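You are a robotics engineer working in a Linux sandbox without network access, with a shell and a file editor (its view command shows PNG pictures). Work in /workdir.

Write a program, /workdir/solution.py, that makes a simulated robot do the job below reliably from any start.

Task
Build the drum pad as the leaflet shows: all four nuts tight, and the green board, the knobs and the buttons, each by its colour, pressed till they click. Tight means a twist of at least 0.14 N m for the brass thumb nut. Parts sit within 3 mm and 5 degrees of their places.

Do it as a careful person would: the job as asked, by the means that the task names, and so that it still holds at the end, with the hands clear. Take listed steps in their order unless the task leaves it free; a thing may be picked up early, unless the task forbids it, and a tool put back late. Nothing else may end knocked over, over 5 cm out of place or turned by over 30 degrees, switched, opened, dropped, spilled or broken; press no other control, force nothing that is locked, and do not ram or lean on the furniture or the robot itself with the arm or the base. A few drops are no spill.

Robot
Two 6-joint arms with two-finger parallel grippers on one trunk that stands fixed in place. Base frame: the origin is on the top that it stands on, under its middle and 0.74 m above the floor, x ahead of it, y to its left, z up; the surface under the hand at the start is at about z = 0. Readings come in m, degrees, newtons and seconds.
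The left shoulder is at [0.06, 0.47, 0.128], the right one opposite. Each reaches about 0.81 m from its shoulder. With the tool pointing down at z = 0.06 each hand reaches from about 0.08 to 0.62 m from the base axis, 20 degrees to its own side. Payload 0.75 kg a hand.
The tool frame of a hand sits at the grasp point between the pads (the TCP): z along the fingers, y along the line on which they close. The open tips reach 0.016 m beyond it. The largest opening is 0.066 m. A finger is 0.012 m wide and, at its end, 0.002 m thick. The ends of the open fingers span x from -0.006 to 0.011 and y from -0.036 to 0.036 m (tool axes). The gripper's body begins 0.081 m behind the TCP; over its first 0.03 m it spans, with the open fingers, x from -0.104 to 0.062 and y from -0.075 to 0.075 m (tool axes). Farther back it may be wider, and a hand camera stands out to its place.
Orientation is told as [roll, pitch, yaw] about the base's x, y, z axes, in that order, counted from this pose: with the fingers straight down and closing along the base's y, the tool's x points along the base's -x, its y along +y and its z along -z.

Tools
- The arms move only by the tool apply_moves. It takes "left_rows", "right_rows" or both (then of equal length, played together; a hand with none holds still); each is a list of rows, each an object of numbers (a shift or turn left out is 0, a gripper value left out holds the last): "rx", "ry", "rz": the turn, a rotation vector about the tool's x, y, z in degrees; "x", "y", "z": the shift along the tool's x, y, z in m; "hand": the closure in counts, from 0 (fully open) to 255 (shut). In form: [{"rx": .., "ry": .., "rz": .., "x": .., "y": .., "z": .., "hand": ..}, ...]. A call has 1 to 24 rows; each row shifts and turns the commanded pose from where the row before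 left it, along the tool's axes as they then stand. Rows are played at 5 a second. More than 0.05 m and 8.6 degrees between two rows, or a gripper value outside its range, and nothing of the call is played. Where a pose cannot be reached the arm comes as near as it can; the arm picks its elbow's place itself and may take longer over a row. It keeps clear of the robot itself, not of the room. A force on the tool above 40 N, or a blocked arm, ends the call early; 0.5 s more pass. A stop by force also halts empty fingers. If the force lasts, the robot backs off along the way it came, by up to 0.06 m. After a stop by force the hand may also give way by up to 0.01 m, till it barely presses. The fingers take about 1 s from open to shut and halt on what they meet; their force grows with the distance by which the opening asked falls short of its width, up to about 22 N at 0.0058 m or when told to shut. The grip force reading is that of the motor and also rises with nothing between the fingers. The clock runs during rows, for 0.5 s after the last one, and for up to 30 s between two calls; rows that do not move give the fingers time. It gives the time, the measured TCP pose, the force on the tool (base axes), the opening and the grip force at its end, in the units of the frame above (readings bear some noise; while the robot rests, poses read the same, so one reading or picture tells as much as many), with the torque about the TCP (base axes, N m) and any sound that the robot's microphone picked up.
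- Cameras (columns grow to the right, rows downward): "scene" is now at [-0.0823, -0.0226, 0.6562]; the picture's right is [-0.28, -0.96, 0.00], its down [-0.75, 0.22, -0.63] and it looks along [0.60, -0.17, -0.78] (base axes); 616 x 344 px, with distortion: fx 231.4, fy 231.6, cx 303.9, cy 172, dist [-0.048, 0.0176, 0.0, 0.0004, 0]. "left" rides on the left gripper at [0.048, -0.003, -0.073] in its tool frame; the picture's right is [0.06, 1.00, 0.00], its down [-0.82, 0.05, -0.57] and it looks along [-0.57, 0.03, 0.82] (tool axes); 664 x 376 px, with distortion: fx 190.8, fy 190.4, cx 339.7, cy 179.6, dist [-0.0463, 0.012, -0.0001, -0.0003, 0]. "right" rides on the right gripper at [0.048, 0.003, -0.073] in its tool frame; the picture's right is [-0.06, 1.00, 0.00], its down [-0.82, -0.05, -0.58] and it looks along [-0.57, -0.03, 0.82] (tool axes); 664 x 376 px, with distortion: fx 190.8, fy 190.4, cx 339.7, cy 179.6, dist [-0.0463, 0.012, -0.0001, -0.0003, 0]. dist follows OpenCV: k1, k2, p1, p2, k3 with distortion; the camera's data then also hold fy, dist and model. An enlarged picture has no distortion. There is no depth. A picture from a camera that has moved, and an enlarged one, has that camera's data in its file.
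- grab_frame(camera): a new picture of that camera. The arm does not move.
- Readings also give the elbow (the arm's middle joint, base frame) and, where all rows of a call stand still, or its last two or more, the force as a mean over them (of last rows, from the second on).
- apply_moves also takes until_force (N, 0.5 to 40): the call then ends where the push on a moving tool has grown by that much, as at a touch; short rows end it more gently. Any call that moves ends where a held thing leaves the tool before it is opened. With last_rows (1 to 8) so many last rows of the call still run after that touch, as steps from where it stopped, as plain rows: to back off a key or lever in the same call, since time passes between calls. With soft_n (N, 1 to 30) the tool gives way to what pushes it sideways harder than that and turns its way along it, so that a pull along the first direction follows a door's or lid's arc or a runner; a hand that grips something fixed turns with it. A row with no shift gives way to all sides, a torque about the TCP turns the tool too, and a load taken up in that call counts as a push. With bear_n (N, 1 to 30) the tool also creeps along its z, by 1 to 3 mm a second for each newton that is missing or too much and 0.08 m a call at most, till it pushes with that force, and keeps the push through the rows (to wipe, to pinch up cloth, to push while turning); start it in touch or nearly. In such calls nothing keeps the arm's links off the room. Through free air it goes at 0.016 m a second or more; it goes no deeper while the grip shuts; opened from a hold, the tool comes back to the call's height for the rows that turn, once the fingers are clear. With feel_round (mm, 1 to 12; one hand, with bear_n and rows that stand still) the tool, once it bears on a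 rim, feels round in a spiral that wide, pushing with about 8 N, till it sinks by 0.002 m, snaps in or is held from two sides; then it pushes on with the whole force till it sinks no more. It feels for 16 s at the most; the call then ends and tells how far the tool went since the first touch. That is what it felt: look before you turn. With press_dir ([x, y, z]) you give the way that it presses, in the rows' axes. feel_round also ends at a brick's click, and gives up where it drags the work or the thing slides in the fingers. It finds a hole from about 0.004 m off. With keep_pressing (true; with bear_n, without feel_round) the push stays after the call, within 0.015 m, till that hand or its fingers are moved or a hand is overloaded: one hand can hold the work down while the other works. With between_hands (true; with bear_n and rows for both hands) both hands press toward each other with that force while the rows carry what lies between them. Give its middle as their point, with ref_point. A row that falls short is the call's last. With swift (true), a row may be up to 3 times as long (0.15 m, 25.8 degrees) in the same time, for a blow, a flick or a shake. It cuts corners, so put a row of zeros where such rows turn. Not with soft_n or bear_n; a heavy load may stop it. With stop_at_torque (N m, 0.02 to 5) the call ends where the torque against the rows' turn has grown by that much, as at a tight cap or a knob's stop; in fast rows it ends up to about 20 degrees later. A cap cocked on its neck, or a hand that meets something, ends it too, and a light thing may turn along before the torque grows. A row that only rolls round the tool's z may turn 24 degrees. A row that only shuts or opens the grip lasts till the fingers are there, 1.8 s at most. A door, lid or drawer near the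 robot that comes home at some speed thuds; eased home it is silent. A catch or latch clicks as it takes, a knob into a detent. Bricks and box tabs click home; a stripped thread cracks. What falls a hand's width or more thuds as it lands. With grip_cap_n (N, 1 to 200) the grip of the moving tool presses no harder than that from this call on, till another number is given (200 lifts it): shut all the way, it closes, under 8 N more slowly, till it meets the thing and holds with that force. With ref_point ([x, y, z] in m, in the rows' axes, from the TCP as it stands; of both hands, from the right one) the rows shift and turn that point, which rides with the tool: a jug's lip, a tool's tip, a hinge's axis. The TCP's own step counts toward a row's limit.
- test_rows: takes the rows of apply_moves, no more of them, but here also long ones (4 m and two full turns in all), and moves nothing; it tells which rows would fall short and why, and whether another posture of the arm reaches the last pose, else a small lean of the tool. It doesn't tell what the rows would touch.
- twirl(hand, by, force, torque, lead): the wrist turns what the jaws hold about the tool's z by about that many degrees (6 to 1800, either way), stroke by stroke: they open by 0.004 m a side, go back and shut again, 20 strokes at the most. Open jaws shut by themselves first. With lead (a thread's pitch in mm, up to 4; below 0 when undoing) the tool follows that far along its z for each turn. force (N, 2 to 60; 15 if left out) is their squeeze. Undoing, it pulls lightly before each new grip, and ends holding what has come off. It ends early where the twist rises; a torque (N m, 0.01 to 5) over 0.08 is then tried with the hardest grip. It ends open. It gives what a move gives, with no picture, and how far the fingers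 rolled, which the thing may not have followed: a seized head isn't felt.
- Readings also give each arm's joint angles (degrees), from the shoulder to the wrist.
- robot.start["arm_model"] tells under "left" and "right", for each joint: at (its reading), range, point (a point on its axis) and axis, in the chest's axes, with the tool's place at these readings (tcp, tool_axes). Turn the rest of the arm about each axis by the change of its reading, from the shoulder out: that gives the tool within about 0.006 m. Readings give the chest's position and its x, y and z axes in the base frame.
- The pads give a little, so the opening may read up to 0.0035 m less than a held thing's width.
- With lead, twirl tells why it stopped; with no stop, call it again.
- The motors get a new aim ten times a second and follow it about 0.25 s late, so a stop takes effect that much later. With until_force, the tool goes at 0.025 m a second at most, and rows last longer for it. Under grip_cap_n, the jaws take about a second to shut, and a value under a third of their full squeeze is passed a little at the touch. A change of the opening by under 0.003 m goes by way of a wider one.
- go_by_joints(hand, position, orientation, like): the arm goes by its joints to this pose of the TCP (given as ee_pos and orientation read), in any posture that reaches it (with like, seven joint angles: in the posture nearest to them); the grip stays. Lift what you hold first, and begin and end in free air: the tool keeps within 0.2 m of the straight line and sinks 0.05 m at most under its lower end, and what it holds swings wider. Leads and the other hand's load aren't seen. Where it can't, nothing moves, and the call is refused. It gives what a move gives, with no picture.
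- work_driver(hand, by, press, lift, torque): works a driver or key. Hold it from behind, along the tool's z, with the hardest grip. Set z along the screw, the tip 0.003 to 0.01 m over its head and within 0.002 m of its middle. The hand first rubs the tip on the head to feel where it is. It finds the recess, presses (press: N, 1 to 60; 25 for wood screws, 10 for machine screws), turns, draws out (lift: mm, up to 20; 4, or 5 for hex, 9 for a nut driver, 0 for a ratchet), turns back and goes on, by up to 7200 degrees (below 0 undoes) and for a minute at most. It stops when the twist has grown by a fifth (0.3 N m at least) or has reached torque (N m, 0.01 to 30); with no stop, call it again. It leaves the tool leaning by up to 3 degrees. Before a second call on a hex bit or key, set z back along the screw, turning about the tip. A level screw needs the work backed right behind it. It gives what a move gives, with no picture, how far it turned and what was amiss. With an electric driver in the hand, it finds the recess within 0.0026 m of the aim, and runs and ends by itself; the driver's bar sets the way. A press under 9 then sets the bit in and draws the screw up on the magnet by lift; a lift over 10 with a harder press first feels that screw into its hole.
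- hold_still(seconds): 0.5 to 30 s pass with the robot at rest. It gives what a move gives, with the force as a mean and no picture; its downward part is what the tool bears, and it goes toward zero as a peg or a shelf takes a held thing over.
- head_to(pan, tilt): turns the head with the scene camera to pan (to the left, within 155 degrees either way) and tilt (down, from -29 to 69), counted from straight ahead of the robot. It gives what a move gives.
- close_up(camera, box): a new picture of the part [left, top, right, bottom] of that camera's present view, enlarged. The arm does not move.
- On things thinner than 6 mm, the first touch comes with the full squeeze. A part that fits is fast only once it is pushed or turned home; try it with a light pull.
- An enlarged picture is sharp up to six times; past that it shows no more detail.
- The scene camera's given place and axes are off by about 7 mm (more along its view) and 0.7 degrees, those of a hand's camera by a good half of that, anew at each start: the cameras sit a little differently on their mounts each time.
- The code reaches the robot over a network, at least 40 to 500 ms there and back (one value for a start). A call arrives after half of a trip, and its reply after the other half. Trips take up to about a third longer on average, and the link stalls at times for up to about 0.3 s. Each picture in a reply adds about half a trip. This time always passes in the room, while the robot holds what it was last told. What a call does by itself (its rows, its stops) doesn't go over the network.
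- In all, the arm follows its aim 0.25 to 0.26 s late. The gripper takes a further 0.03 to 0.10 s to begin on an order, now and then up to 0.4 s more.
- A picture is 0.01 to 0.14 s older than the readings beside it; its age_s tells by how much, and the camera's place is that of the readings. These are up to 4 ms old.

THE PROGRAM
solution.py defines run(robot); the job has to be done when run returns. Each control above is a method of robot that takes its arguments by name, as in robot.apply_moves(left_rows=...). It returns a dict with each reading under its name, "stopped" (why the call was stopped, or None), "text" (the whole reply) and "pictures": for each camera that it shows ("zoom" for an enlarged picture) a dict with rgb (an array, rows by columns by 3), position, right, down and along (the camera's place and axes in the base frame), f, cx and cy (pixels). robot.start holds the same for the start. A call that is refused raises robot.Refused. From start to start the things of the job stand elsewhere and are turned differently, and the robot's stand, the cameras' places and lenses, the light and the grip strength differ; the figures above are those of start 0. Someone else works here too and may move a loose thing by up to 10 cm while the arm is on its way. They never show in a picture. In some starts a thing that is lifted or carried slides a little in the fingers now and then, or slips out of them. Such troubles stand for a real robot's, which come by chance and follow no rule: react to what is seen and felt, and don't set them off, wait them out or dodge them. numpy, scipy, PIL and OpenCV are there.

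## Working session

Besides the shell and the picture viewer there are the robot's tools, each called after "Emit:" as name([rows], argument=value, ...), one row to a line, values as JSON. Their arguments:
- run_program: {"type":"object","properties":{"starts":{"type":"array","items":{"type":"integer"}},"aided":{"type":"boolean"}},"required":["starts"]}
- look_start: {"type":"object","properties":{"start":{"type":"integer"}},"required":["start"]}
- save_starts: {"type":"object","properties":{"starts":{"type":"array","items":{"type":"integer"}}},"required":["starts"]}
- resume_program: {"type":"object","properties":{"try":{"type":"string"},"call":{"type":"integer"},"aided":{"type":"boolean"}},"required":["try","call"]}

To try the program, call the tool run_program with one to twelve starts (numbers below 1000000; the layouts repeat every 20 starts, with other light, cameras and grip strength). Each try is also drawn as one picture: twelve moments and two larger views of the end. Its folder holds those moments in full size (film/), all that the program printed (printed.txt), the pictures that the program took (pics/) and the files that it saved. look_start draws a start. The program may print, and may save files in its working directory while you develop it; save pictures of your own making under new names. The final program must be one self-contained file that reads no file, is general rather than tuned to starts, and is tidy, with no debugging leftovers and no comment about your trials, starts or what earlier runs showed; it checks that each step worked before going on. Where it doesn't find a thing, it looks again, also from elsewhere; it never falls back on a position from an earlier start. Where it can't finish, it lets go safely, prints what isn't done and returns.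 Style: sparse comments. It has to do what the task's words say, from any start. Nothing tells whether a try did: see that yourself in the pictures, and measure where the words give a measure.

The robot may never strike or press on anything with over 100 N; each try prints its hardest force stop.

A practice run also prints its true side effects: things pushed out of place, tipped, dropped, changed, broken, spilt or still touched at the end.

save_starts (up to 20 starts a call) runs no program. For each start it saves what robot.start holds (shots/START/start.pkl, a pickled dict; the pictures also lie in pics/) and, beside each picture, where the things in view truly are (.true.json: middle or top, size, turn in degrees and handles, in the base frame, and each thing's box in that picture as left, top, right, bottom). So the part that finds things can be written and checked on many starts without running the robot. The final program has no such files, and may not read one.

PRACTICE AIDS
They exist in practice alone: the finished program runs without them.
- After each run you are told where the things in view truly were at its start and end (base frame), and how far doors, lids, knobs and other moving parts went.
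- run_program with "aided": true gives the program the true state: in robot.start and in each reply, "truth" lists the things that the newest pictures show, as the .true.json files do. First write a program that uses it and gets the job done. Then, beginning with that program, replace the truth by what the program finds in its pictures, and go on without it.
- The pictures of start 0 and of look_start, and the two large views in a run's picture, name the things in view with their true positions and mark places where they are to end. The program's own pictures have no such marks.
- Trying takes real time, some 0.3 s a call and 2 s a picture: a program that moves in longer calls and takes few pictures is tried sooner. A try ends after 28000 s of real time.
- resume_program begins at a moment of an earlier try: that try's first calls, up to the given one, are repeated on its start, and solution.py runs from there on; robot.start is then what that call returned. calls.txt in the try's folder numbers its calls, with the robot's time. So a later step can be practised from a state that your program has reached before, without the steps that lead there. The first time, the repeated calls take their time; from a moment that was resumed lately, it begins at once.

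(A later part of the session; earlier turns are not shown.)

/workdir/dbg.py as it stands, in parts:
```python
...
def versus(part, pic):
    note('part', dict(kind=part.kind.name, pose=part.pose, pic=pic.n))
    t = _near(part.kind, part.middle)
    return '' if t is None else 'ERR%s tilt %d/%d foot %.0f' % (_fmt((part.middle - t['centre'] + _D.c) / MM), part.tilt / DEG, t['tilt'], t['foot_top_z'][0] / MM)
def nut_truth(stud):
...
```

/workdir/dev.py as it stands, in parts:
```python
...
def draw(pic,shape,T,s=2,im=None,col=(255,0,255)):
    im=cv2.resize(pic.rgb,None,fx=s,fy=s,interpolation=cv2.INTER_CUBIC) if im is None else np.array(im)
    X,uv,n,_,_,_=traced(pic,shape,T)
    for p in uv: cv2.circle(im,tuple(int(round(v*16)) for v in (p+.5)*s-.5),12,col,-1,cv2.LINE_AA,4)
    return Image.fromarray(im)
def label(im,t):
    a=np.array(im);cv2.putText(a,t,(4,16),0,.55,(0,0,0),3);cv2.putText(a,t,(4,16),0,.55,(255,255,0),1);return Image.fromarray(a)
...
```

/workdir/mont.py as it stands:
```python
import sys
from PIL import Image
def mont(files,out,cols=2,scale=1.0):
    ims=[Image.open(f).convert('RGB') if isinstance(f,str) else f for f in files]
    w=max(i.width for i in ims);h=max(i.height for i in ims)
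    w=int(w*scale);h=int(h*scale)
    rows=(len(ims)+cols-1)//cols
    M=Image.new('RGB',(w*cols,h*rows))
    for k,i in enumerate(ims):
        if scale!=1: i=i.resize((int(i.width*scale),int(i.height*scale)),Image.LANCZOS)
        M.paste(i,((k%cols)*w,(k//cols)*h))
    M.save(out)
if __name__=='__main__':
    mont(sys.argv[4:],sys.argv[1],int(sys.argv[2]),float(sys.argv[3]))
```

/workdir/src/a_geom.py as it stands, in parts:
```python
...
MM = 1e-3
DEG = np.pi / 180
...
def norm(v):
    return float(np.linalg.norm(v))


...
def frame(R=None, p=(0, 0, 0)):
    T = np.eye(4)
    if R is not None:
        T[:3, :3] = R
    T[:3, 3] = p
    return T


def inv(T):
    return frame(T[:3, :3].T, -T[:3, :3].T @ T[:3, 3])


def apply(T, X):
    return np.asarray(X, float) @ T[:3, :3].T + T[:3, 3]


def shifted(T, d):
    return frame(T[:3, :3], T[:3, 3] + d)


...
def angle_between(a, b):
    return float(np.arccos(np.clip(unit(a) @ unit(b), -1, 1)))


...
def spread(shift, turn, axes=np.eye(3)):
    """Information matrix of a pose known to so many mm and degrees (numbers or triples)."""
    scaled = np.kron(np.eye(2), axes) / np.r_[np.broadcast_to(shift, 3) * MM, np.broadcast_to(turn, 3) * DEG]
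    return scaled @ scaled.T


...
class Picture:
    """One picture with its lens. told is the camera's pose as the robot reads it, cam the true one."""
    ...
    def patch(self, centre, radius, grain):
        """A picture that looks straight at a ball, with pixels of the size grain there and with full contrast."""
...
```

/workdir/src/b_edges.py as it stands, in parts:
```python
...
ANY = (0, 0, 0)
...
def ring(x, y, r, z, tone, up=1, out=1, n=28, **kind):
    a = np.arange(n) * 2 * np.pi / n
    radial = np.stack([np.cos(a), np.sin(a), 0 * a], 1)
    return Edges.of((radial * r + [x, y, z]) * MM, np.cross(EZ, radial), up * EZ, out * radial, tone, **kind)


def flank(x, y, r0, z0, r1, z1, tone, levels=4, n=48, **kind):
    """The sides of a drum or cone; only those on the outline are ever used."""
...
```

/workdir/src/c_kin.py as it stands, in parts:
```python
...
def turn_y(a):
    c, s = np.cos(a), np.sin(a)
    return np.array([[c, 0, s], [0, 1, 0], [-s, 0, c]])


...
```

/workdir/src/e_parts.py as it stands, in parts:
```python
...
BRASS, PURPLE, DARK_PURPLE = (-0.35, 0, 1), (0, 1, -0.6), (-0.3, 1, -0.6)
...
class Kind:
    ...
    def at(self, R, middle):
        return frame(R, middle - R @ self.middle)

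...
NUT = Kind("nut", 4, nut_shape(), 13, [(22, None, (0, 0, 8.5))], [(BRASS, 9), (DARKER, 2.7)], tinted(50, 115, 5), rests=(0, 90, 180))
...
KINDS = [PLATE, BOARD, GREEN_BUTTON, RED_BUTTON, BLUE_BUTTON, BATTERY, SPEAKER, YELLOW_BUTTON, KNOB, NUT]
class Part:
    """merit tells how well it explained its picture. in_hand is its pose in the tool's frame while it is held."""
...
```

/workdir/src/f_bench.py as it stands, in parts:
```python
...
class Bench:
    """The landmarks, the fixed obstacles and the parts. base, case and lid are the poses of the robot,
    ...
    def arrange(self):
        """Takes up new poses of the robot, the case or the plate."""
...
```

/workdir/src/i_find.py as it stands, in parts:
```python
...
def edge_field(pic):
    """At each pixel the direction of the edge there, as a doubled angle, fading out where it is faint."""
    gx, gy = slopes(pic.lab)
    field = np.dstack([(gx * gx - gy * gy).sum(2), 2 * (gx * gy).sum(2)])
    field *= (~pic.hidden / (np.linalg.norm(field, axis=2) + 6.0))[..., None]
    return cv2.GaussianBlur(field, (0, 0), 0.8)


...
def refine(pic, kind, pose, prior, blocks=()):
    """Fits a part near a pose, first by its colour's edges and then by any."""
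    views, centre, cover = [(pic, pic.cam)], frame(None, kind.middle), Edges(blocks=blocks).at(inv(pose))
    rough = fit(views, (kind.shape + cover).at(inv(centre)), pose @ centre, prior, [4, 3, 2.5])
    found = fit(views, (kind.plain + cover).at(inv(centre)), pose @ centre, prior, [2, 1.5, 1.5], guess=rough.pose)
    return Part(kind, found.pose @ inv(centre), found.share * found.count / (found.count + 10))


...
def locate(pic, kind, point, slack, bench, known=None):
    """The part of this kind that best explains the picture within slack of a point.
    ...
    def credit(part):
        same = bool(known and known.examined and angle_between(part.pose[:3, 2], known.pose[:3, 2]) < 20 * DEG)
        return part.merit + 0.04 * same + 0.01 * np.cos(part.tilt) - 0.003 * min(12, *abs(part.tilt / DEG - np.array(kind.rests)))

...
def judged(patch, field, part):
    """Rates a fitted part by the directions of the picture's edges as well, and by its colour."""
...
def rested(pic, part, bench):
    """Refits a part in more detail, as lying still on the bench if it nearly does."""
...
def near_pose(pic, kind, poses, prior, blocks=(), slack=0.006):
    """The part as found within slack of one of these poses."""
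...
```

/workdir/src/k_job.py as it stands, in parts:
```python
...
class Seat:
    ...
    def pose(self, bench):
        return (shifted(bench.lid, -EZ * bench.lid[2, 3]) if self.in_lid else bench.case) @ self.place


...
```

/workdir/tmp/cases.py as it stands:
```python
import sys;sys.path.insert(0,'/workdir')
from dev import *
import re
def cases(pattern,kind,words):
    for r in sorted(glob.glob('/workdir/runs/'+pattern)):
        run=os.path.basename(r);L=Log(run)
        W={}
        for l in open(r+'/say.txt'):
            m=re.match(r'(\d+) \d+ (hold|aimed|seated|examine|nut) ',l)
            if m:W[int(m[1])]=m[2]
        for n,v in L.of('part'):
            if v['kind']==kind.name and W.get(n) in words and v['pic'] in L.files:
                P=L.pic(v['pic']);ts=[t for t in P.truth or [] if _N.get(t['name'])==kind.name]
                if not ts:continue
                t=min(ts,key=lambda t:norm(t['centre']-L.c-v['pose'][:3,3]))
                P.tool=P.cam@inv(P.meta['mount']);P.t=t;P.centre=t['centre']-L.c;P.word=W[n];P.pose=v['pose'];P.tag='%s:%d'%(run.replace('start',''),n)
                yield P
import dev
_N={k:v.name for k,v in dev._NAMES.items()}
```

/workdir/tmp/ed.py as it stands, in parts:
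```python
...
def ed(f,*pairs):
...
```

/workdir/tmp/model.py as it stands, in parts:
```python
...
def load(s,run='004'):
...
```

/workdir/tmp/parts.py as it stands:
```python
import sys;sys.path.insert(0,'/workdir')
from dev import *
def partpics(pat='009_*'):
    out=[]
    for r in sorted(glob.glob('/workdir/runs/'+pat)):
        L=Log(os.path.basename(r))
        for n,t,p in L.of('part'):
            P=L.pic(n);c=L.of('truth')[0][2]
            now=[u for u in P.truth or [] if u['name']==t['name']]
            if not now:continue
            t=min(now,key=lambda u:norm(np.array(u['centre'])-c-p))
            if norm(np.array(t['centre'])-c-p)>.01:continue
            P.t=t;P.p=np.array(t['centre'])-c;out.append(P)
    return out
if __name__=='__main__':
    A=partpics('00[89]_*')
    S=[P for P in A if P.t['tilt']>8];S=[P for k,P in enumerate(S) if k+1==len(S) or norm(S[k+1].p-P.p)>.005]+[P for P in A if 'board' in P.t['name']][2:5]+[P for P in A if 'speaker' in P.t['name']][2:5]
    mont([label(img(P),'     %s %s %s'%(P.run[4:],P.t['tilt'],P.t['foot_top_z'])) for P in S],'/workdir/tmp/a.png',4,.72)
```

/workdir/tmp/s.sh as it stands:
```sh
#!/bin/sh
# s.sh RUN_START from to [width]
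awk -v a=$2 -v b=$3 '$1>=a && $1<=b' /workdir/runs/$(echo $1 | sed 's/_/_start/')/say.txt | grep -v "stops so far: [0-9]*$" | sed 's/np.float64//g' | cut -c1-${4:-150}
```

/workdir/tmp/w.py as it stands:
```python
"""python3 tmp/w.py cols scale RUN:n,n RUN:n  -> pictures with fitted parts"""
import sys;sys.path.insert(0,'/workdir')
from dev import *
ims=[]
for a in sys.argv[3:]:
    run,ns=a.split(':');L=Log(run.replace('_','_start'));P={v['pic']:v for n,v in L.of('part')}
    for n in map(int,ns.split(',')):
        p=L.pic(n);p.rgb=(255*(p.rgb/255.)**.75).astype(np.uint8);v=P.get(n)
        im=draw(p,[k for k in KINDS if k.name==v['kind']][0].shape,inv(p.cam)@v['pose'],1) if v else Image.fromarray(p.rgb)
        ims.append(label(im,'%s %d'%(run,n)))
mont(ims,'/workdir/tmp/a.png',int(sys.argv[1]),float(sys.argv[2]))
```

```bash
cd /workdir && tmp/s.sh 021_91 950 1010 130 | grep -v "look"; for r in 80 84 87 88; do echo; awk '/===== left knob 0/{f=1} f' runs/021_start$r/say.txt | grep -E " at |heard|press|seated" | cut -c1-110; done
```

```text
952 1252 seated 0.59 0.27 [-1.3 -0.7 0.5 -0.6 1.1 -0.0] ERR[0.1 -0.1 -0.0] tilt 1/0 foot 61
952 1252 ===== placed left knob
956 1257   press 0.99 [37.3 53.1 80.4] [0.5 0.3 2.1]
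957 1258   press 0.81 [37.2 53.0 80.1] [0.1 1.3 1.9]
958 1259   press 2.16 [35.5 50.7 77.7] [-7.1 -10.1 -2.0]
959 1260   press 1.63 [36.0 51.7 77.7] [-6.7 -10.5 0.5]
960 1261   press 0.80 [36.1 51.9 77.6] [-5.0 -6.6 1.4]
961 1262    > apply_moves heard: snap, pop
961 1262   press 2.12 [36.6 53.0 76.7] [-1.2 -1.2 4.7]
962 1264 ===== right knob 0
962 1264 grip knob 1.03 ('right', 0, 10, (0.0), (0.0), 0.012) [28.2 12.2 119.7 0.2 33.0 3.9]
965 1267 note
965 1267 examine knob 0.77 [21.2 -259.1 17.7] 0.15 ERR[0.2 -0.1 -0.3] tilt 0/0 foot 9 True
965 1267 grip knob 0.09 ('right', 0, 15, (0.0), (0.0), 0.012) [27.9 12.1 120.3 1.3 31.5 2.7]
967 1272   creep [-0.7 0.9 -0.3] miss [0.8 -0.5 -1.2]
968 1273   creep [-0.8 0.5 1.2] miss [0.2 -0.7 0.0]
969 1274 closed 19.80 [0.4 -0.6 0.5 -0.5 0.7 0.3]
971 1276 hold 0.54 0.56 [0.1 -0.1 -0.5 -0.4 0.4 0.1] [3.0 -0.1 12.1] 19.80 ERR[0.3 0.0 0.0] tilt 0/0 foot 47
971 1276 way in 0.01 [49.9 30.6 81.5 -0.9 52.2 8.0]
974 1279 hold 0.45 0.46 [-0.2 0.0 0.8 -0.2 0.0 0.1] [2.8 -0.1 12.8] 19.80 ERR[0.2 0.1 -0.4] tilt 0/1 foot 83
976 1282   creep [-1.9 1.2 0.4] miss [-0.3 -0.3 -1.0]
977 1284   creep [0.3 0.3 1.0] miss [-0.6 -0.2 1.4]
978 1285   creep [0.6 0.2 -1.4] miss [0.3 0.5 0.4]
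979 1286   creep [-0.3 -0.5 -0.4] miss [0.3 0.4 0.4]
980 1286 aimed [0.3 0.4 12.9 -0.5 0.3 0.4] ERR[-0.2 -0.0 -0.6] tilt 0/1 foot 73
981 1288   creep [-0.3 -0.4 -5.4] miss [-0.7 -0.3 -0.2]
981 1288   at [-0.7 -0.3 7.3] 7.50 [0.2 0.3 1.7]
982 1289   creep [0.7 0.3 -4.3] miss [-0.8 -0.6 0.3]
982 1289   at [-0.8 -0.6 3.3] 3.00 [-4.8 -4.1 -0.3]
985 1292 seated 0.63 0.21 [-1.2 -0.9 2.1 -0.4 1.0 -0.3] ERR[-0.5 -0.4 -0.4] tilt 1/0 foot 62
985 1292 ===== placed right knob
989 1297   creep [-1.2 0.8 -0.7] miss [-0.1 0.1 0.2]
990 1298   press 1.36 [37.3 -50.3 80.3] [-1.9 -1.9 1.5]
991 1299   press 1.61 [37.6 -50.0 79.9] [-1.2 -0.9 1.6]
992 1300   press 2.64 [36.8 -50.6 78.6] [-2.3 -2.5 1.2]
993 1301   press 2.32 [36.3 -50.8 77.6] [-1.9 -2.7 2.4]
994 1302   press 3.35 [36.8 -50.6 77.4] [-1.3 0.4 4.0]
995 1304    > apply_moves heard: snap
995 1304   press 4.49 [36.9 -50.8 76.7] [-3.0 -2.6 3.4]

952 1202   at [0.0 0.4 6.9] 7.50 [5.6 7.1 1.2]
953 1204   at [0.2 0.2 2.1] 3.00 [6.1 8.8 2.0]
956 1206 seated 0.63 0.27 [-0.3 0.5 1.4 0.0 0.5 0.0] ERR[-0.7 -0.0 0.9] tilt 0/0 foot 61
961 1212   press 0.94 [29.8 41.4 77.6] [-8.0 -10.0 -1.0]
962 1213   press 0 [29.8 41.5 77.6] [-3.4 -4.8 0.6]
963 1214   press 0.36 [30.9 42.6 77.7] [3.2 3.3 3.9]
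964 1215    > apply_moves heard: snap
964 1215   press 0.21 [30.3 41.4 76.6] [-5.7 -7.8 0.4]
982 1236   at [0.7 0.3 8.5] 7.50 [5.5 4.5 0.6]
983 1237   at [1.3 0.5 3.1] 3.00 [-3.6 -3.5 0.8]
986 1240 seated 0.64 0.23 [1.2 0.8 0.9 -0.2 0.6 -0.2] ERR[-0.5 -0.0 0.4] tilt 0/0 foot 61
990 1244   press 1.29 [19.1 -62.1 81.3] [-3.2 -2.5 -0.1]
991 1245   press 0.40 [19.0 -62.0 79.6] [-2.3 -4.1 0.2]
992 1246   press 0 [18.5 -62.6 77.7] [-6.7 -6.0 -1.4]
993 1247   press 0 [18.5 -62.5 77.7] [-3.9 -5.5 1.1]
994 1248   press 0 [18.7 -62.2 77.6] [-4.3 -4.3 0.7]
995 1249    > apply_moves heard: snap
995 1249   press 0.33 [19.1 -62.1 76.7] [-4.5 -5.4 1.4]

811 1398   at [-0.0 0.5 8.2] 7.50 [-3.1 -6.4 -0.8]
812 1400   at [-0.2 0.3 2.3] 3.00 [1.7 2.8 0.7]
815 1403 seated 0.62 0.23 [0.1 0.4 -0.7 -0.5 0.9 -0.4] ERR[-0.5 -0.5 -1.2] tilt 1/0 foot 61
820 1412   press 1.10 [33.4 51.0 80.2] [-1.7 -1.9 1.3]
821 1413   press 2.28 [33.6 50.9 78.2] [0.4 2.3 2.0]
822 1414   press 4.75 [34.0 50.2 77.9] [0.8 1.5 3.7]
823 1416    > apply_moves heard: snap
823 1416   press 4.84 [33.0 49.5 76.7] [-4.6 -7.2 0.9]
842 1447   at [1.3 0.7 8.7] 7.50 [0.9 0.3 2.7]
843 1448   at [1.4 0.7 4.2] 3.00 [1.2 1.6 2.3]
846 1452 seated 0.62 0.22 [1.8 1.3 0.7 -0.6 0.8 0.2] ERR[-0.5 0.4 0.2] tilt 0/0 foot 61
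851 1460   press 1.57 [33.6 -52.1 81.2] [-0.5 -0.9 2.0]
852 1462   press 1.42 [33.9 -51.8 80.9] [-0.5 0.5 2.2]
853 1463   press 3.01 [32.7 -52.5 79.0] [-1.2 0.5 1.6]
854 1464    > apply_moves heard: snap
854 1464   press 4.30 [31.9 -54.0 76.7] [-3.0 -2.6 1.6]

967 1482   at [-0.4 -0.7 5.4] 7.50 [7.8 13.7 0.3]
968 1483   at [-0.4 -0.6 1.5] 3.00 [5.7 11.7 0.1]
971 1486 seated 0.40 0.20 [0.4 0.2 0.5 0.0 0.4 -0.0] ERR[0.2 0.9 -0.0] tilt 0/0 foot 61
977 1501   press 1.32 [30.7 43.4 80.7] [-0.2 0.4 1.9]
978 1502   press 1.72 [30.4 43.5 78.4] [-2.8 3.0 1.1]
979 1503   press 0.23 [30.4 43.5 78.1] [-3.8 5.9 -0.1]
980 1504   press 0.72 [30.9 43.1 77.7] [-0.5 0.1 3.0]
981 1506    > apply_moves heard: snap
981 1506   press 2.85 [31.2 42.8 77.1] [0.1 -1.0 2.8]
1000 1536   at [0.5 0.1 8.9] 7.50 [1.1 4.6 2.1]
1001 1537   at [0.4 -0.0 5.7] 3.00 [2.6 2.4 0.4]
1004 1540 seated 0.54 0.27 [0.5 0.1 1.1 -0.1 0.2 0.4] ERR[-0.3 0.6 0.6] tilt 0/0 foot 61
1009 1548   press 1.06 [18.6 -60.3 79.8] [-1.1 0.4 1.3]
1010 1549    > apply_moves heard: snap
1010 1549   press 2.19 [18.7 -60.5 77.3] [2.4 4.2 2.3]

978 1450   at [0.1 0.4 10.2] 7.50 [-5.3 -10.0 1.2]
979 1451   at [0.4 0.4 5.5] 3.00 [1.8 2.9 2.8]
982 1455 seated 0.55 0.18 [0.3 -0.3 0.3 -0.8 1.3 0.6] ERR[-0.4 -0.2 -0.2] tilt 1/0 foot 61
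988 1469   press 1.33 [31.8 44.9 79.8] [-0.9 0.7 1.6]
989 1470   press 1.83 [32.0 44.7 79.5] [1.0 -0.4 1.5]
990 1471   press 2.47 [31.9 44.8 78.0] [1.0 -1.1 2.8]
991 1472    > apply_moves heard: snap
991 1472   press 3.46 [31.3 46.0 76.8] [-2.3 3.4 1.6]
1011 1502   at [0.6 0.3 9.8] 7.50 [3.7 3.0 2.0]
1012 1504   at [1.2 0.0 4.9] 3.00 [2.5 3.6 1.1]
1015 1507 seated 0.62 0.23 [1.6 -0.0 0.5 -0.5 1.0 0.1] ERR[-0.5 0.4 0.0] tilt 1/0 foot 61
1020 1515   press 1.04 [23.0 -57.9 80.1] [-1.0 0.3 3.6]
1021 1516   press 1.69 [21.8 -58.8 77.6] [-3.7 -6.1 0.1]
1022 1517    > apply_moves heard: snap
1022 1517   press 1.34 [22.1 -58.6 76.4] [-6.8 -9.6 0.0]
```

```bash
cd /workdir && tmp/s.sh 021_83 421 466 150 | grep -v -E "creep|  >"; tmp/s.sh 021_81 404 417 170 ; python3 tmp/w.py 3 0.7 021_83:423,424,427,440,443,454 021_81:415,416 021_83:607
```

```text
421 619 case 0.83 [-1.0 -1.3 0.0 0.0 -0.0 -0.9]
421 619 ===== front right nut 0
423 624 look right 1.94 0.69 73.21 [0.6 -0.4 0.4 -0.0 0.3 0.1] True
424 624 note
424 624 examine nut 0.62 [-202.0 -86.4 -0.2] 15.24 ERR[0.0 1.6 -7.2] tilt 15/180 foot 0 True
424 624 grip nut 1.80 ('right', 0, 15, (0.0), (0.0), 0.012) [72.3 31.4 93.3 0.1 53.3 16.5]
426 628 look right 1.83 0.74 138.46 [1.5 0.1 0.2 -0.0 0.2 0.1] True
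427 628 note
427 628 examine nut 0.61 [-202.2 -87.3 -1.3] 12.72 ERR[-0.2 0.7 -8.3] tilt 12/180 foot 0 True
427 628 grip nut inf None None
427 628 TROUBLE the nut can't be reached
427 628 ===== front right nut 1
431 636 case 0.84 [-1.0 -1.3 0.0 0.0 -0.0 -0.9]
437 636 note red button 0.59 [-113. -124.   23.] 0,
437 636 grip nut 2.19 ('right', 0, 10, (0.0), (0.0), 0.012) [73.7 25.0 104.1 -3.3 37.6 4.4]
439 645 look right 1.72 0.68 59.39 [0.3 -0.2 0.5 -0.0 0.2 0.1] True
440 645 note
440 645 examine nut 0.63 [-202.2 -86.6 -0.1] 15.39 ERR[-0.2 1.4 -7.1] tilt 15/180 foot 0 True
440 645 grip nut 1.79 ('right', 0, 15, (0.0), (0.0), 0.012) [72.3 31.4 93.3 0.1 53.4 19.9]
442 648 look right 1.75 0.73 152.81 [1.4 0.2 0.1 0.1 0.1 0.2] True
443 648 note
443 648 examine nut 0.60 [-201.9 -87.1 -1.2] 12.40 ERR[0.1 0.9 -8.2] tilt 12/180 foot 0 True
443 648 grip nut 2.14 ('right', 0, 10, (0.0), (0.0), 0.012) [71.4 32.2 92.2 1.7 55.3 37.9]
445 652 look right 1.65 0.79 228.74 [1.5 -0.1 -0.2 0.1 -0.0 0.2] True
446 652 note
446 652 examine nut 0.58 [-202.0 -87.7 1.1] 0.02 ERR[0.0 0.3 -5.9] tilt 0/180 foot 0 True
446 652 grip nut 1.19 ('right', 0, 0, (0.0), (0.4), 0.012) [72.3 30.9 94.2 -0.1 52.6 41.0]
449 658 closed 20.90 [-0.3 -0.6 -0.7 -0.4 0.1 -0.0]
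451 660 hold 0.34 0.40 [-1.5 -0.2 1.5 0.6 -2.7 0.0] [1.3 -0.1 15.2] 20.90 ERR[1.9 1.8 -6.8] tilt 2/179 foot 39
451 660 way in 0.00 [56.3 37.6 69.2 0.3 74.1 -5.9]
453 663 look right 1.58 0.89 189.12 [-0.2 0.0 -0.4 0.0 0.0 0.0] True
454 663 hold 0.43 0.45 [0.5 0.0 -0.8 -0.1 0.3 -0.0] [1.7 -0.1 14.4] 20.90 ERR[-0.5 1.3 -6.7] tilt 0/177 foot 87
459 669 aimed [0.1 0.1 5.6 -1.0 0.5 -0.3] ERR[-0.2 1.8 -6.4] tilt 1/176 foot 74
460 671   at [-0.3 -0.5 0.7] 1.15 [3.0 3.6 1.8]
461 672   at [0.3 0.3 -1.0] -2.50 [1.2 2.3 1.5]
464 675 seated 0.44 0.42 [-4.6 -5.1 -1.2 2.4 -1.4 0.3] ERR[-1.0 -0.7 -1.2] tilt 2/146 foot 55
464 675 TROUBLE the front right nut isn't in its place
464 675 ===== front right nut 2
407 568 case 0.85 [-0.0 1.4 0.0 0.0 -0.0 -0.2]
413 568 note nut 0.55 [-82. 118.  16.] 178,
415 576 look left 1.55 0.72 237.80 [0.1 -0.3 0.3 0.0 0.2 -0.1] True
416 576 note
416 576 examine nut 0.64 [-80.3 115.6 9.9] 179.93 ERR[1.7 -2.4 -6.1] tilt 179/180 foot 9 True
416 576 grip nut inf None None
416 576 TROUBLE the nut can't be reached
416 576 ===== front left nut 5
```

View /workdir/tmp/a.png

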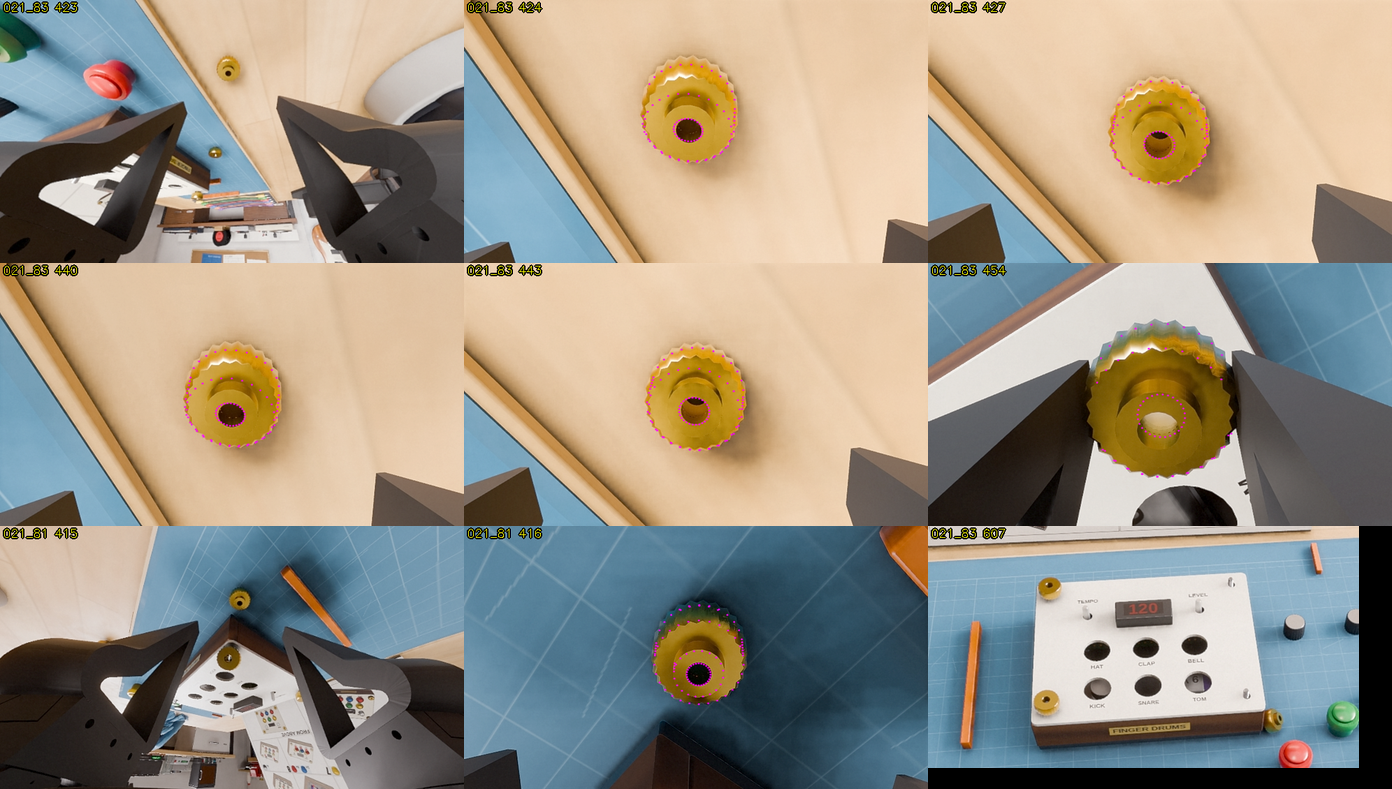

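```bash
cd /workdir && cat > tmp/e5.py <<'EOF'
from cases import *
C=[]
for pat in ('019*','020*','021*'):
  for P in cases(pat,NUT,('examine',)):
    P._lab=None;C.append(P);print(P.tag,P.t['tilt'],P.centre/MM,end=' | ') if P.t['tilt']>3 else 0
pickle.dump([{**P.__dict__} for P in C],open('/workdir/tmp/nutpics.pkl','wb'))
ims=[]
for P in [P for P in C if P.t['tilt']>170][:8]:
    foot=9.3 if P.t['foot_top_z'][0]>.005 else 0
    T=NUT.at(turn_y(np.pi),np.r_[P.centre[:2],(foot+6.5)*MM])
    part=near_pose(P,NUT,[T],spread((3,3,.02),.05))
    p=P.patch(part.middle,.016,.095*MM);p.rgb=(255*(p.rgb/255.)**.8).astype(np.uint8)
    ims.append(label(draw(p,NUT.shape,inv(p.cam)@part.pose,1),P.tag+' %.2f'%part.merit))
mont(ims,'/workdir/tmp/a.png',4,1)
EOF
cd tmp && python3 e5.py; head -30 data.py; head -40 d5.py
```

```text
021_80:384 53 [-177.    4.   10.] | 021_80:388 53 [-177.    4.   10.] | 021_81:416 180 [-82. 118.  16.] | 021_81:429 180 [-82. 118.  16.] | 021_81:442 180 [-82. 118.  16.] | 021_83:424 180 [-202.  -88.    7.] | 021_83:427 180 [-202.  -88.    7.] | 021_83:440 180 [-202.  -88.    7.] | 021_83:443 180 [-202.  -88.    7.] | 021_83:446 180 [-202.  -88.    7.] | 021_83:510 7 [-67. -87.  73.] | 021_83:616 125 [ -69. -112.   21.] | 021_86:295 90 [-183.   41.   11.] | 021_86:298 90 [-183.   41.   11.] | import sys;sys.path.insert(0,'/workdir')
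from dev import *
NAMES={'block battery':BATTERY,'small loudspeaker':SPEAKER,'top plate':PLATE,'encoder board':BOARD,'brass thumb nut':NUT,'yellow arcade button':YELLOW_BUTTON,'green arcade button':GREEN_BUTTON,'red arcade button':RED_BUTTON,'blue arcade button':BLUE_BUTTON,'encoder knob':KNOB}
def mkbench(c,base=None):
    b=Bench([(.06,.47,.128),(.06,-.47,.128)]);b.base=frame(None,-c) if base is None else base;b.arrange();return b
def headsets():
    for r in sorted(glob.glob('/workdir/runs/019_*')+glob.glob('/workdir/runs/009_*')):
        L=Log(os.path.basename(r));n,T,c=L.of('truth')[0]
        base=L.of('base')[0][1] if L.of('base') else [m['base'] for m in L.meta.values() if m['side']][0]
        yield L,[L.pic(k) for k in range(10,16)],[(NAMES[t['name']],np.array(t['centre'])-c,t) for t in T if t['name'] in NAMES],mkbench(c,base)
from data import *
from parts import partpics
def st(patch):
    gx, gy = (cv2.Sobel(patch.lab, cv2.CV_32F, *d) / 8 for d in ((1, 0), (0, 1)));m=np.sqrt((gx*gx+gy*gy).sum(2))[~patch.hidden]
    return np.percentile(m,[25,50,85,95])
for name,it in(('head',[(max(pics,key=lambda P:np.minimum(P.pixels(p),[P.w,P.h]-P.pixels(p)).min()),k,p) for L,pics,T,b in headsets() for k,p,t in T]),('hand',[(P,NAMES[P.t['name']],P.p) for P in partpics('00[89]_*')])):
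    for k in(NUT,YELLOW_BUTTON,BLUE_BUTTON,KNOB,BOARD):
        for wood in(0,1):
            S=[st(patch_of(P,k,p,.45*k.radius+.008,[])) for P,kk,p in it if kk is k and (abs(p[0])>.17 or abs(p[1])>.34)==wood]
            if S:print(name,k.name,wood,len(S),np.percentile(S,[0,50,100],axis=0).T.round(2).tolist())
```

View /workdir/tmp/a.png

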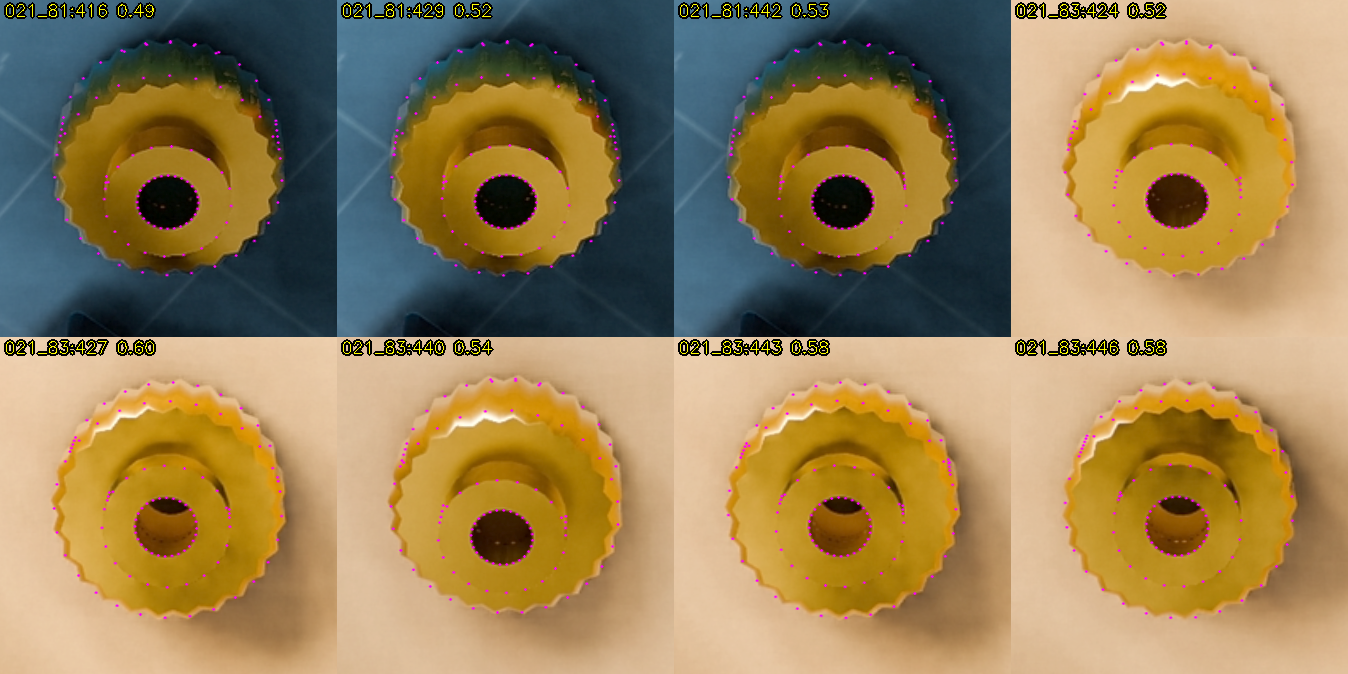

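```bash
cd /workdir && cat tmp/ed.py; cat > tmp/e6.py <<'EOF'
"""re-run examine's fit on recorded pictures: e6.py KIND"""
from cases import *
import dev,time
kinds=[k for k in KINDS if sys.argv[1] in k.name]
f='/workdir/tmp/ex_%s.pkl'%sys.argv[1]
if not os.path.exists(f) or len(sys.argv)>2:
    C=[]
    for k in kinds:
        for P in cases(sys.argv[2] if len(sys.argv)>2 else '02*',k,('examine',)):
            P._lab=None;P.kn=k.name;P.truth=None
            if norm(P.centre-apply(P.pose,k.middle))<.015:C.append({**P.__dict__})
    pickle.dump(C,open(f,'wb'))
b=Bench([(.06,.47,.128),(.06,-.47,.128)]);b.base=frame(None,(-.4,0,0));b.arrange();E=[];M=[];t0=time.time()
for d in pickle.load(open(f,'rb')):
    P=Picture.__new__(Picture);P.__dict__.update(d);k=[k for k in KINDS if k.name==P.kn][0]
    if P.centre[2]>.05:continue
    known=Part(k,k.at(np.eye(3) if not k.folds else P.pose[:3,:3],P.centre+[.002,-.002,0]))
    s=locate(P,k,known.middle,.016,b,known);T=rested(P,s,b);p=Part(k,T)
    e=(p.middle-P.centre)/MM;dt=p.tilt/DEG-P.t['tilt']
    riv=max([r.credit for r in s.rivals if abs(r.tilt/DEG-P.t['tilt'])>35],default=0);good=max([r.credit for r in s.rivals if abs(r.tilt/DEG-P.t['tilt'])<=35],default=0)
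    E.append(np.r_[e,dt]);M.append(good-riv)
    if norm(e)>2 or abs(dt)>5 or good-riv<.06 or P.t['tilt']>20:print(P.tag,P.t['tilt'],'dt %.0f'%dt,e,'merit %.2f good %.2f rival %.2f'%(s.merit,good,riv),'raw z %.1f'%((s.middle-P.centre)[2]/MM))
print(len(E),np.median(E,0),np.std(E,0),np.percentile(M,[0,5,50]),'%.1fs each'%((time.time()-t0)/len(E)))
EOF
cd tmp && python3 - <<'EOF'
from ed import ed
ed('i_find','''    max(parts, key=credit).__dict__''','''    for p in parts: p.credit = credit(p)  #dbg
    max(parts, key=credit).__dict__''')
EOF
python3 e6.py nut; python3 - <<'EOF'
from ed import ed
ed('e_parts','''    e += ring(0, 0, 10.66, 4.45, BRASS, up=-1, crease=True) + flank(0, 0, 10.66, 5, 10.66, 12, BRASS, 5)
    e += ring(0, 0, 10.66, 12.2, BRASS) + ring(0, 0, 10.15, 13, ANY, crease=True)
''','''    e += ring(0, 0, 10.66, 4.7, BRASS, up=-1) + flank(0, 0, 10.66, 5, 10.66, 12, BRASS, 5) + ring(0, 0, 10.66, 12.2, BRASS)
    e += ring(0, 0, 10.05, 3.9, ANY, up=-1, crease=True) + ring(0, 0, 10.05, 13, ANY, crease=True)
''')
EOF
python3 e6.py nut
```

```text
import glob
def ed(f,*pairs):
    p=glob.glob('/workdir/src/%s*.py'%f);assert len(p)==1,p;s=open(p[0]).read()
    for a,b in zip(pairs[::2],pairs[1::2]):
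        if isinstance(a,tuple):
            assert s.count(a[0])==1,(f,a[0],s.count(a[0]));i=s.index(a[0]);j=s.index(a[1],i) if a[1] else len(s);s=s[:i]+b+s[j:]
        else:
            assert s.count(a)==1,(f,a,s.count(a));s=s.replace(a,b)
    open(p[0],'w').write(s)
020_65:174 0 dt 0 [-0.26  1.38 -1.65] merit 0.71 good 0.72 rival 0.54 raw z -4.0
021_80:384 53 dt -0 [-0.63  0.47  0.71] merit 0.60 good 0.57 rival 0.57 raw z 0.7
021_80:388 53 dt -0 [-1.06 -0.17 -0.19] merit 0.60 good 0.57 rival 0.33 raw z 0.3
021_81:416 180 dt -0 [ 1.63 -2.22 -5.87] merit 0.65 good 0.63 rival 0.59 raw z -6.4
021_81:429 180 dt -0 [-0.25 -0.02 -0.79] merit 0.65 good 0.64 rival 0.58 raw z -4.6
021_81:442 180 dt -0 [ 1.69 -2.13 -5.64] merit 0.65 good 0.64 rival 0.58 raw z -5.8
021_83:424 180 dt -165 [ 0.04  1.62 -7.19] merit 0.63 good 0.58 rival 0.60 raw z -5.5
021_83:427 180 dt -180 [-0.49  0.21 -5.76] merit 0.58 good 0.57 rival 0.59 raw z -6.0
021_83:440 180 dt -164 [-0.12  1.44 -7.17] merit 0.64 good 0.59 rival 0.61 raw z -5.8
021_83:443 180 dt -167 [-0.11  0.55 -7.59] merit 0.60 good 0.55 rival 0.58 raw z -7.0
021_83:446 180 dt -180 [ 0.02  0.37 -5.81] merit 0.58 good 0.56 rival 0.58 raw z -5.9
021_86:295 90 dt 0 [ 0.89  0.39 -0.18] merit 0.57 good 0.56 rival 0.00 raw z 2.3
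021_86:298 90 dt -0 [ 1.02  0.61 -0.25] merit 0.67 good 0.67 rival 0.44 raw z -0.6
021_94:146 0 dt 0 [ 1.19  2.58 -0.71] merit 0.74 good 0.74 rival 0.57 raw z -1.8
62 [-0.18  0.32 -0.41  0.07] [ 0.59  0.75  1.95 46.66] [-0.03 -0.02  0.17] 0.4s each
020_65:174 0 dt 0 [-0.37  1.71 -0.99] merit 0.71 good 0.71 rival 0.53 raw z -4.3
021_80:384 53 dt -1 [-0.67  0.45  0.78] merit 0.60 good 0.57 rival 0.54 raw z 1.2
021_80:388 53 dt -1 [-1.09 -0.19 -0.19] merit 0.62 good 0.59 rival 0.38 raw z -0.0
021_81:416 180 dt -0 [-0.17  0.04 -0.93] merit 0.65 good 0.64 rival 0.57 raw z -0.2
021_81:429 180 dt -0 [-0.28 -0.01 -0.78] merit 0.65 good 0.64 rival 0.58 raw z -1.7
021_81:442 180 dt -0 [-0.15  0.16 -0.66] merit 0.65 good 0.63 rival 0.58 raw z 1.4
021_83:424 180 dt -0 [-0.7   0.07 -0.92] merit 0.63 good 0.62 rival 0.59 raw z -4.4
021_83:427 180 dt -0 [-0.92 -0.21 -0.83] merit 0.62 good 0.60 rival 0.58 raw z -1.9
021_83:440 180 dt -162 [-1.95 -2.36  0.29] merit 0.64 good 0.61 rival 0.61 raw z -2.8
021_83:443 180 dt -0 [-0.71 -0.06 -0.88] merit 0.61 good 0.59 rival 0.57 raw z -1.8
021_83:446 180 dt -0 [-0.48  0.13 -0.92] merit 0.62 good 0.61 rival 0.57 raw z -2.0
021_86:295 90 dt 0 [ 0.88  0.39 -0.12] merit 0.55 good 0.55 rival 0.00 raw z 2.2
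021_86:298 90 dt -0 [0.53 0.6  0.23] merit 0.68 good 0.68 rival 0.43 raw z -0.0
021_94:146 0 dt 0 [ 1.12  2.86 -0.22] merit 0.74 good 0.74 rival 0.56 raw z -1.2
62 [-0.29  0.27 -0.05  0.06] [ 0.53  0.74  0.39 20.35] [-0.    0.03  0.17] 0.4s each
```

```bash
cd /workdir/tmp && python3 - <<'EOF'
from ed import ed
ed('i_find','''    for p in parts: p.credit = credit(p)  #dbg
''','''    first = max(parts, key=credit)
    second = max((p for p in parts if angle_between(p.pose[:3, 2], first.pose[:3, 2]) > 40 * DEG), key=credit, default=None)
    if known and second and credit(second) > credit(first) - 0.12:
        parts = [first, second]
        closer = np.array([rested(pic, part, bench).merit for part in parts])
        for part, lack in zip(parts, closer.max() - closer):
            part.merit -= lack
    for p in parts: p.credit = credit(p)  #dbg
''','''    return refine(patch, kind, shifted(pose, steps[gaps.argmin()] * touches), prior).pose''','''    return judged(patch, edge_field(patch), refine(patch, kind, shifted(pose, steps[gaps.argmin()] * touches), prior))''',
'steps = np.linspace(-5, 5, 51)','steps = np.linspace(-9, 5, 71)')
ed('k_job','rested(pic, seen, bench), True','rested(pic, seen, bench).pose, True')
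EOF
sed -i 's/T=rested(P,s,b);/T=rested(P,s,b).pose;/' e6.py; python3 e6.py nut; python3 e6.py button;  python3 e6.py knob; python3 e6.py speaker
```

```text
020_65:174 0 dt 0 [-0.37  1.71 -0.99] merit 0.71 good 0.71 rival 0.53 raw z -4.3
021_80:384 53 dt -1 [-0.67  0.45  0.78] merit 0.60 good 0.57 rival 0.37 raw z 1.2
021_80:388 53 dt -1 [-1.09 -0.19 -0.19] merit 0.62 good 0.59 rival 0.38 raw z -0.0
021_81:416 180 dt -0 [-0.17  0.04 -0.93] merit 0.65 good 0.64 rival 0.35 raw z -0.2
021_81:429 180 dt -0 [-0.28 -0.01 -0.78] merit 0.65 good 0.64 rival 0.39 raw z -1.7
021_81:442 180 dt -0 [-0.15  0.16 -0.66] merit 0.65 good 0.63 rival 0.35 raw z 1.4
021_83:424 180 dt -0 [-0.7   0.07 -0.92] merit 0.63 good 0.62 rival 0.49 raw z -4.4
021_83:427 180 dt -0 [-0.92 -0.21 -0.83] merit 0.62 good 0.60 rival 0.48 raw z -1.9
021_83:440 180 dt -0 [-0.83  0.08 -1.19] merit 0.62 good 0.61 rival 0.49 raw z -4.0
021_83:443 180 dt -0 [-0.71 -0.06 -0.88] merit 0.61 good 0.59 rival 0.45 raw z -1.8
021_83:446 180 dt -0 [-0.48  0.13 -0.92] merit 0.62 good 0.61 rival 0.40 raw z -2.0
021_86:295 90 dt 0 [ 0.88  0.39 -0.12] merit 0.55 good 0.55 rival 0.00 raw z 2.2
021_86:298 90 dt -0 [0.53 0.6  0.23] merit 0.68 good 0.68 rival 0.43 raw z -0.0
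021_94:146 0 dt 0 [ 1.12  2.86 -0.22] merit 0.74 good 0.74 rival 0.56 raw z -1.2
62 [-0.29  0.27 -0.07  0.06] [0.49 0.65 0.41 0.18] [0.12 0.12 0.18] 0.3s each
021_82:849 180 dt -0 [-0.27 -0.08  0.16] merit 0.73 good 0.72 rival 0.49 raw z -0.2
021_82:852 180 dt -0 [-0.58 -0.32 -0.16] merit 0.78 good 0.77 rival 0.52 raw z -0.4
021_82:855 180 dt -0 [-0.4  -0.24 -0.05] merit 0.79 good 0.78 rival 0.45 raw z -0.2
021_82:870 78 dt -0 [ 0.08  0.17 -0.73] merit 0.63 good 0.61 rival 0.43 raw z -1.8
021_86:947 79 dt -1 [ 0.49  0.89 -0.17] merit 0.53 good 0.51 rival 0.38 raw z -0.0
021_86:950 78 dt 0 [-0.46 -0.26 -0.94] merit 0.59 good 0.58 rival 0.40 raw z -2.6
61 [-0.22  0.15  0.    0.25] [0.33 0.42 0.43 0.19] [0.13 0.13 0.18] 0.5s each
20 [-0.06  0.43 -0.19  0.09] [0.25 0.27 0.13 0.05] [0.17 0.21 0.26] 0.3s each
21 [-0.27 -0.13  0.6   0.2 ] [0.33 0.43 0.62 0.2 ] [0.14 0.15 0.41] 0.4s each
```

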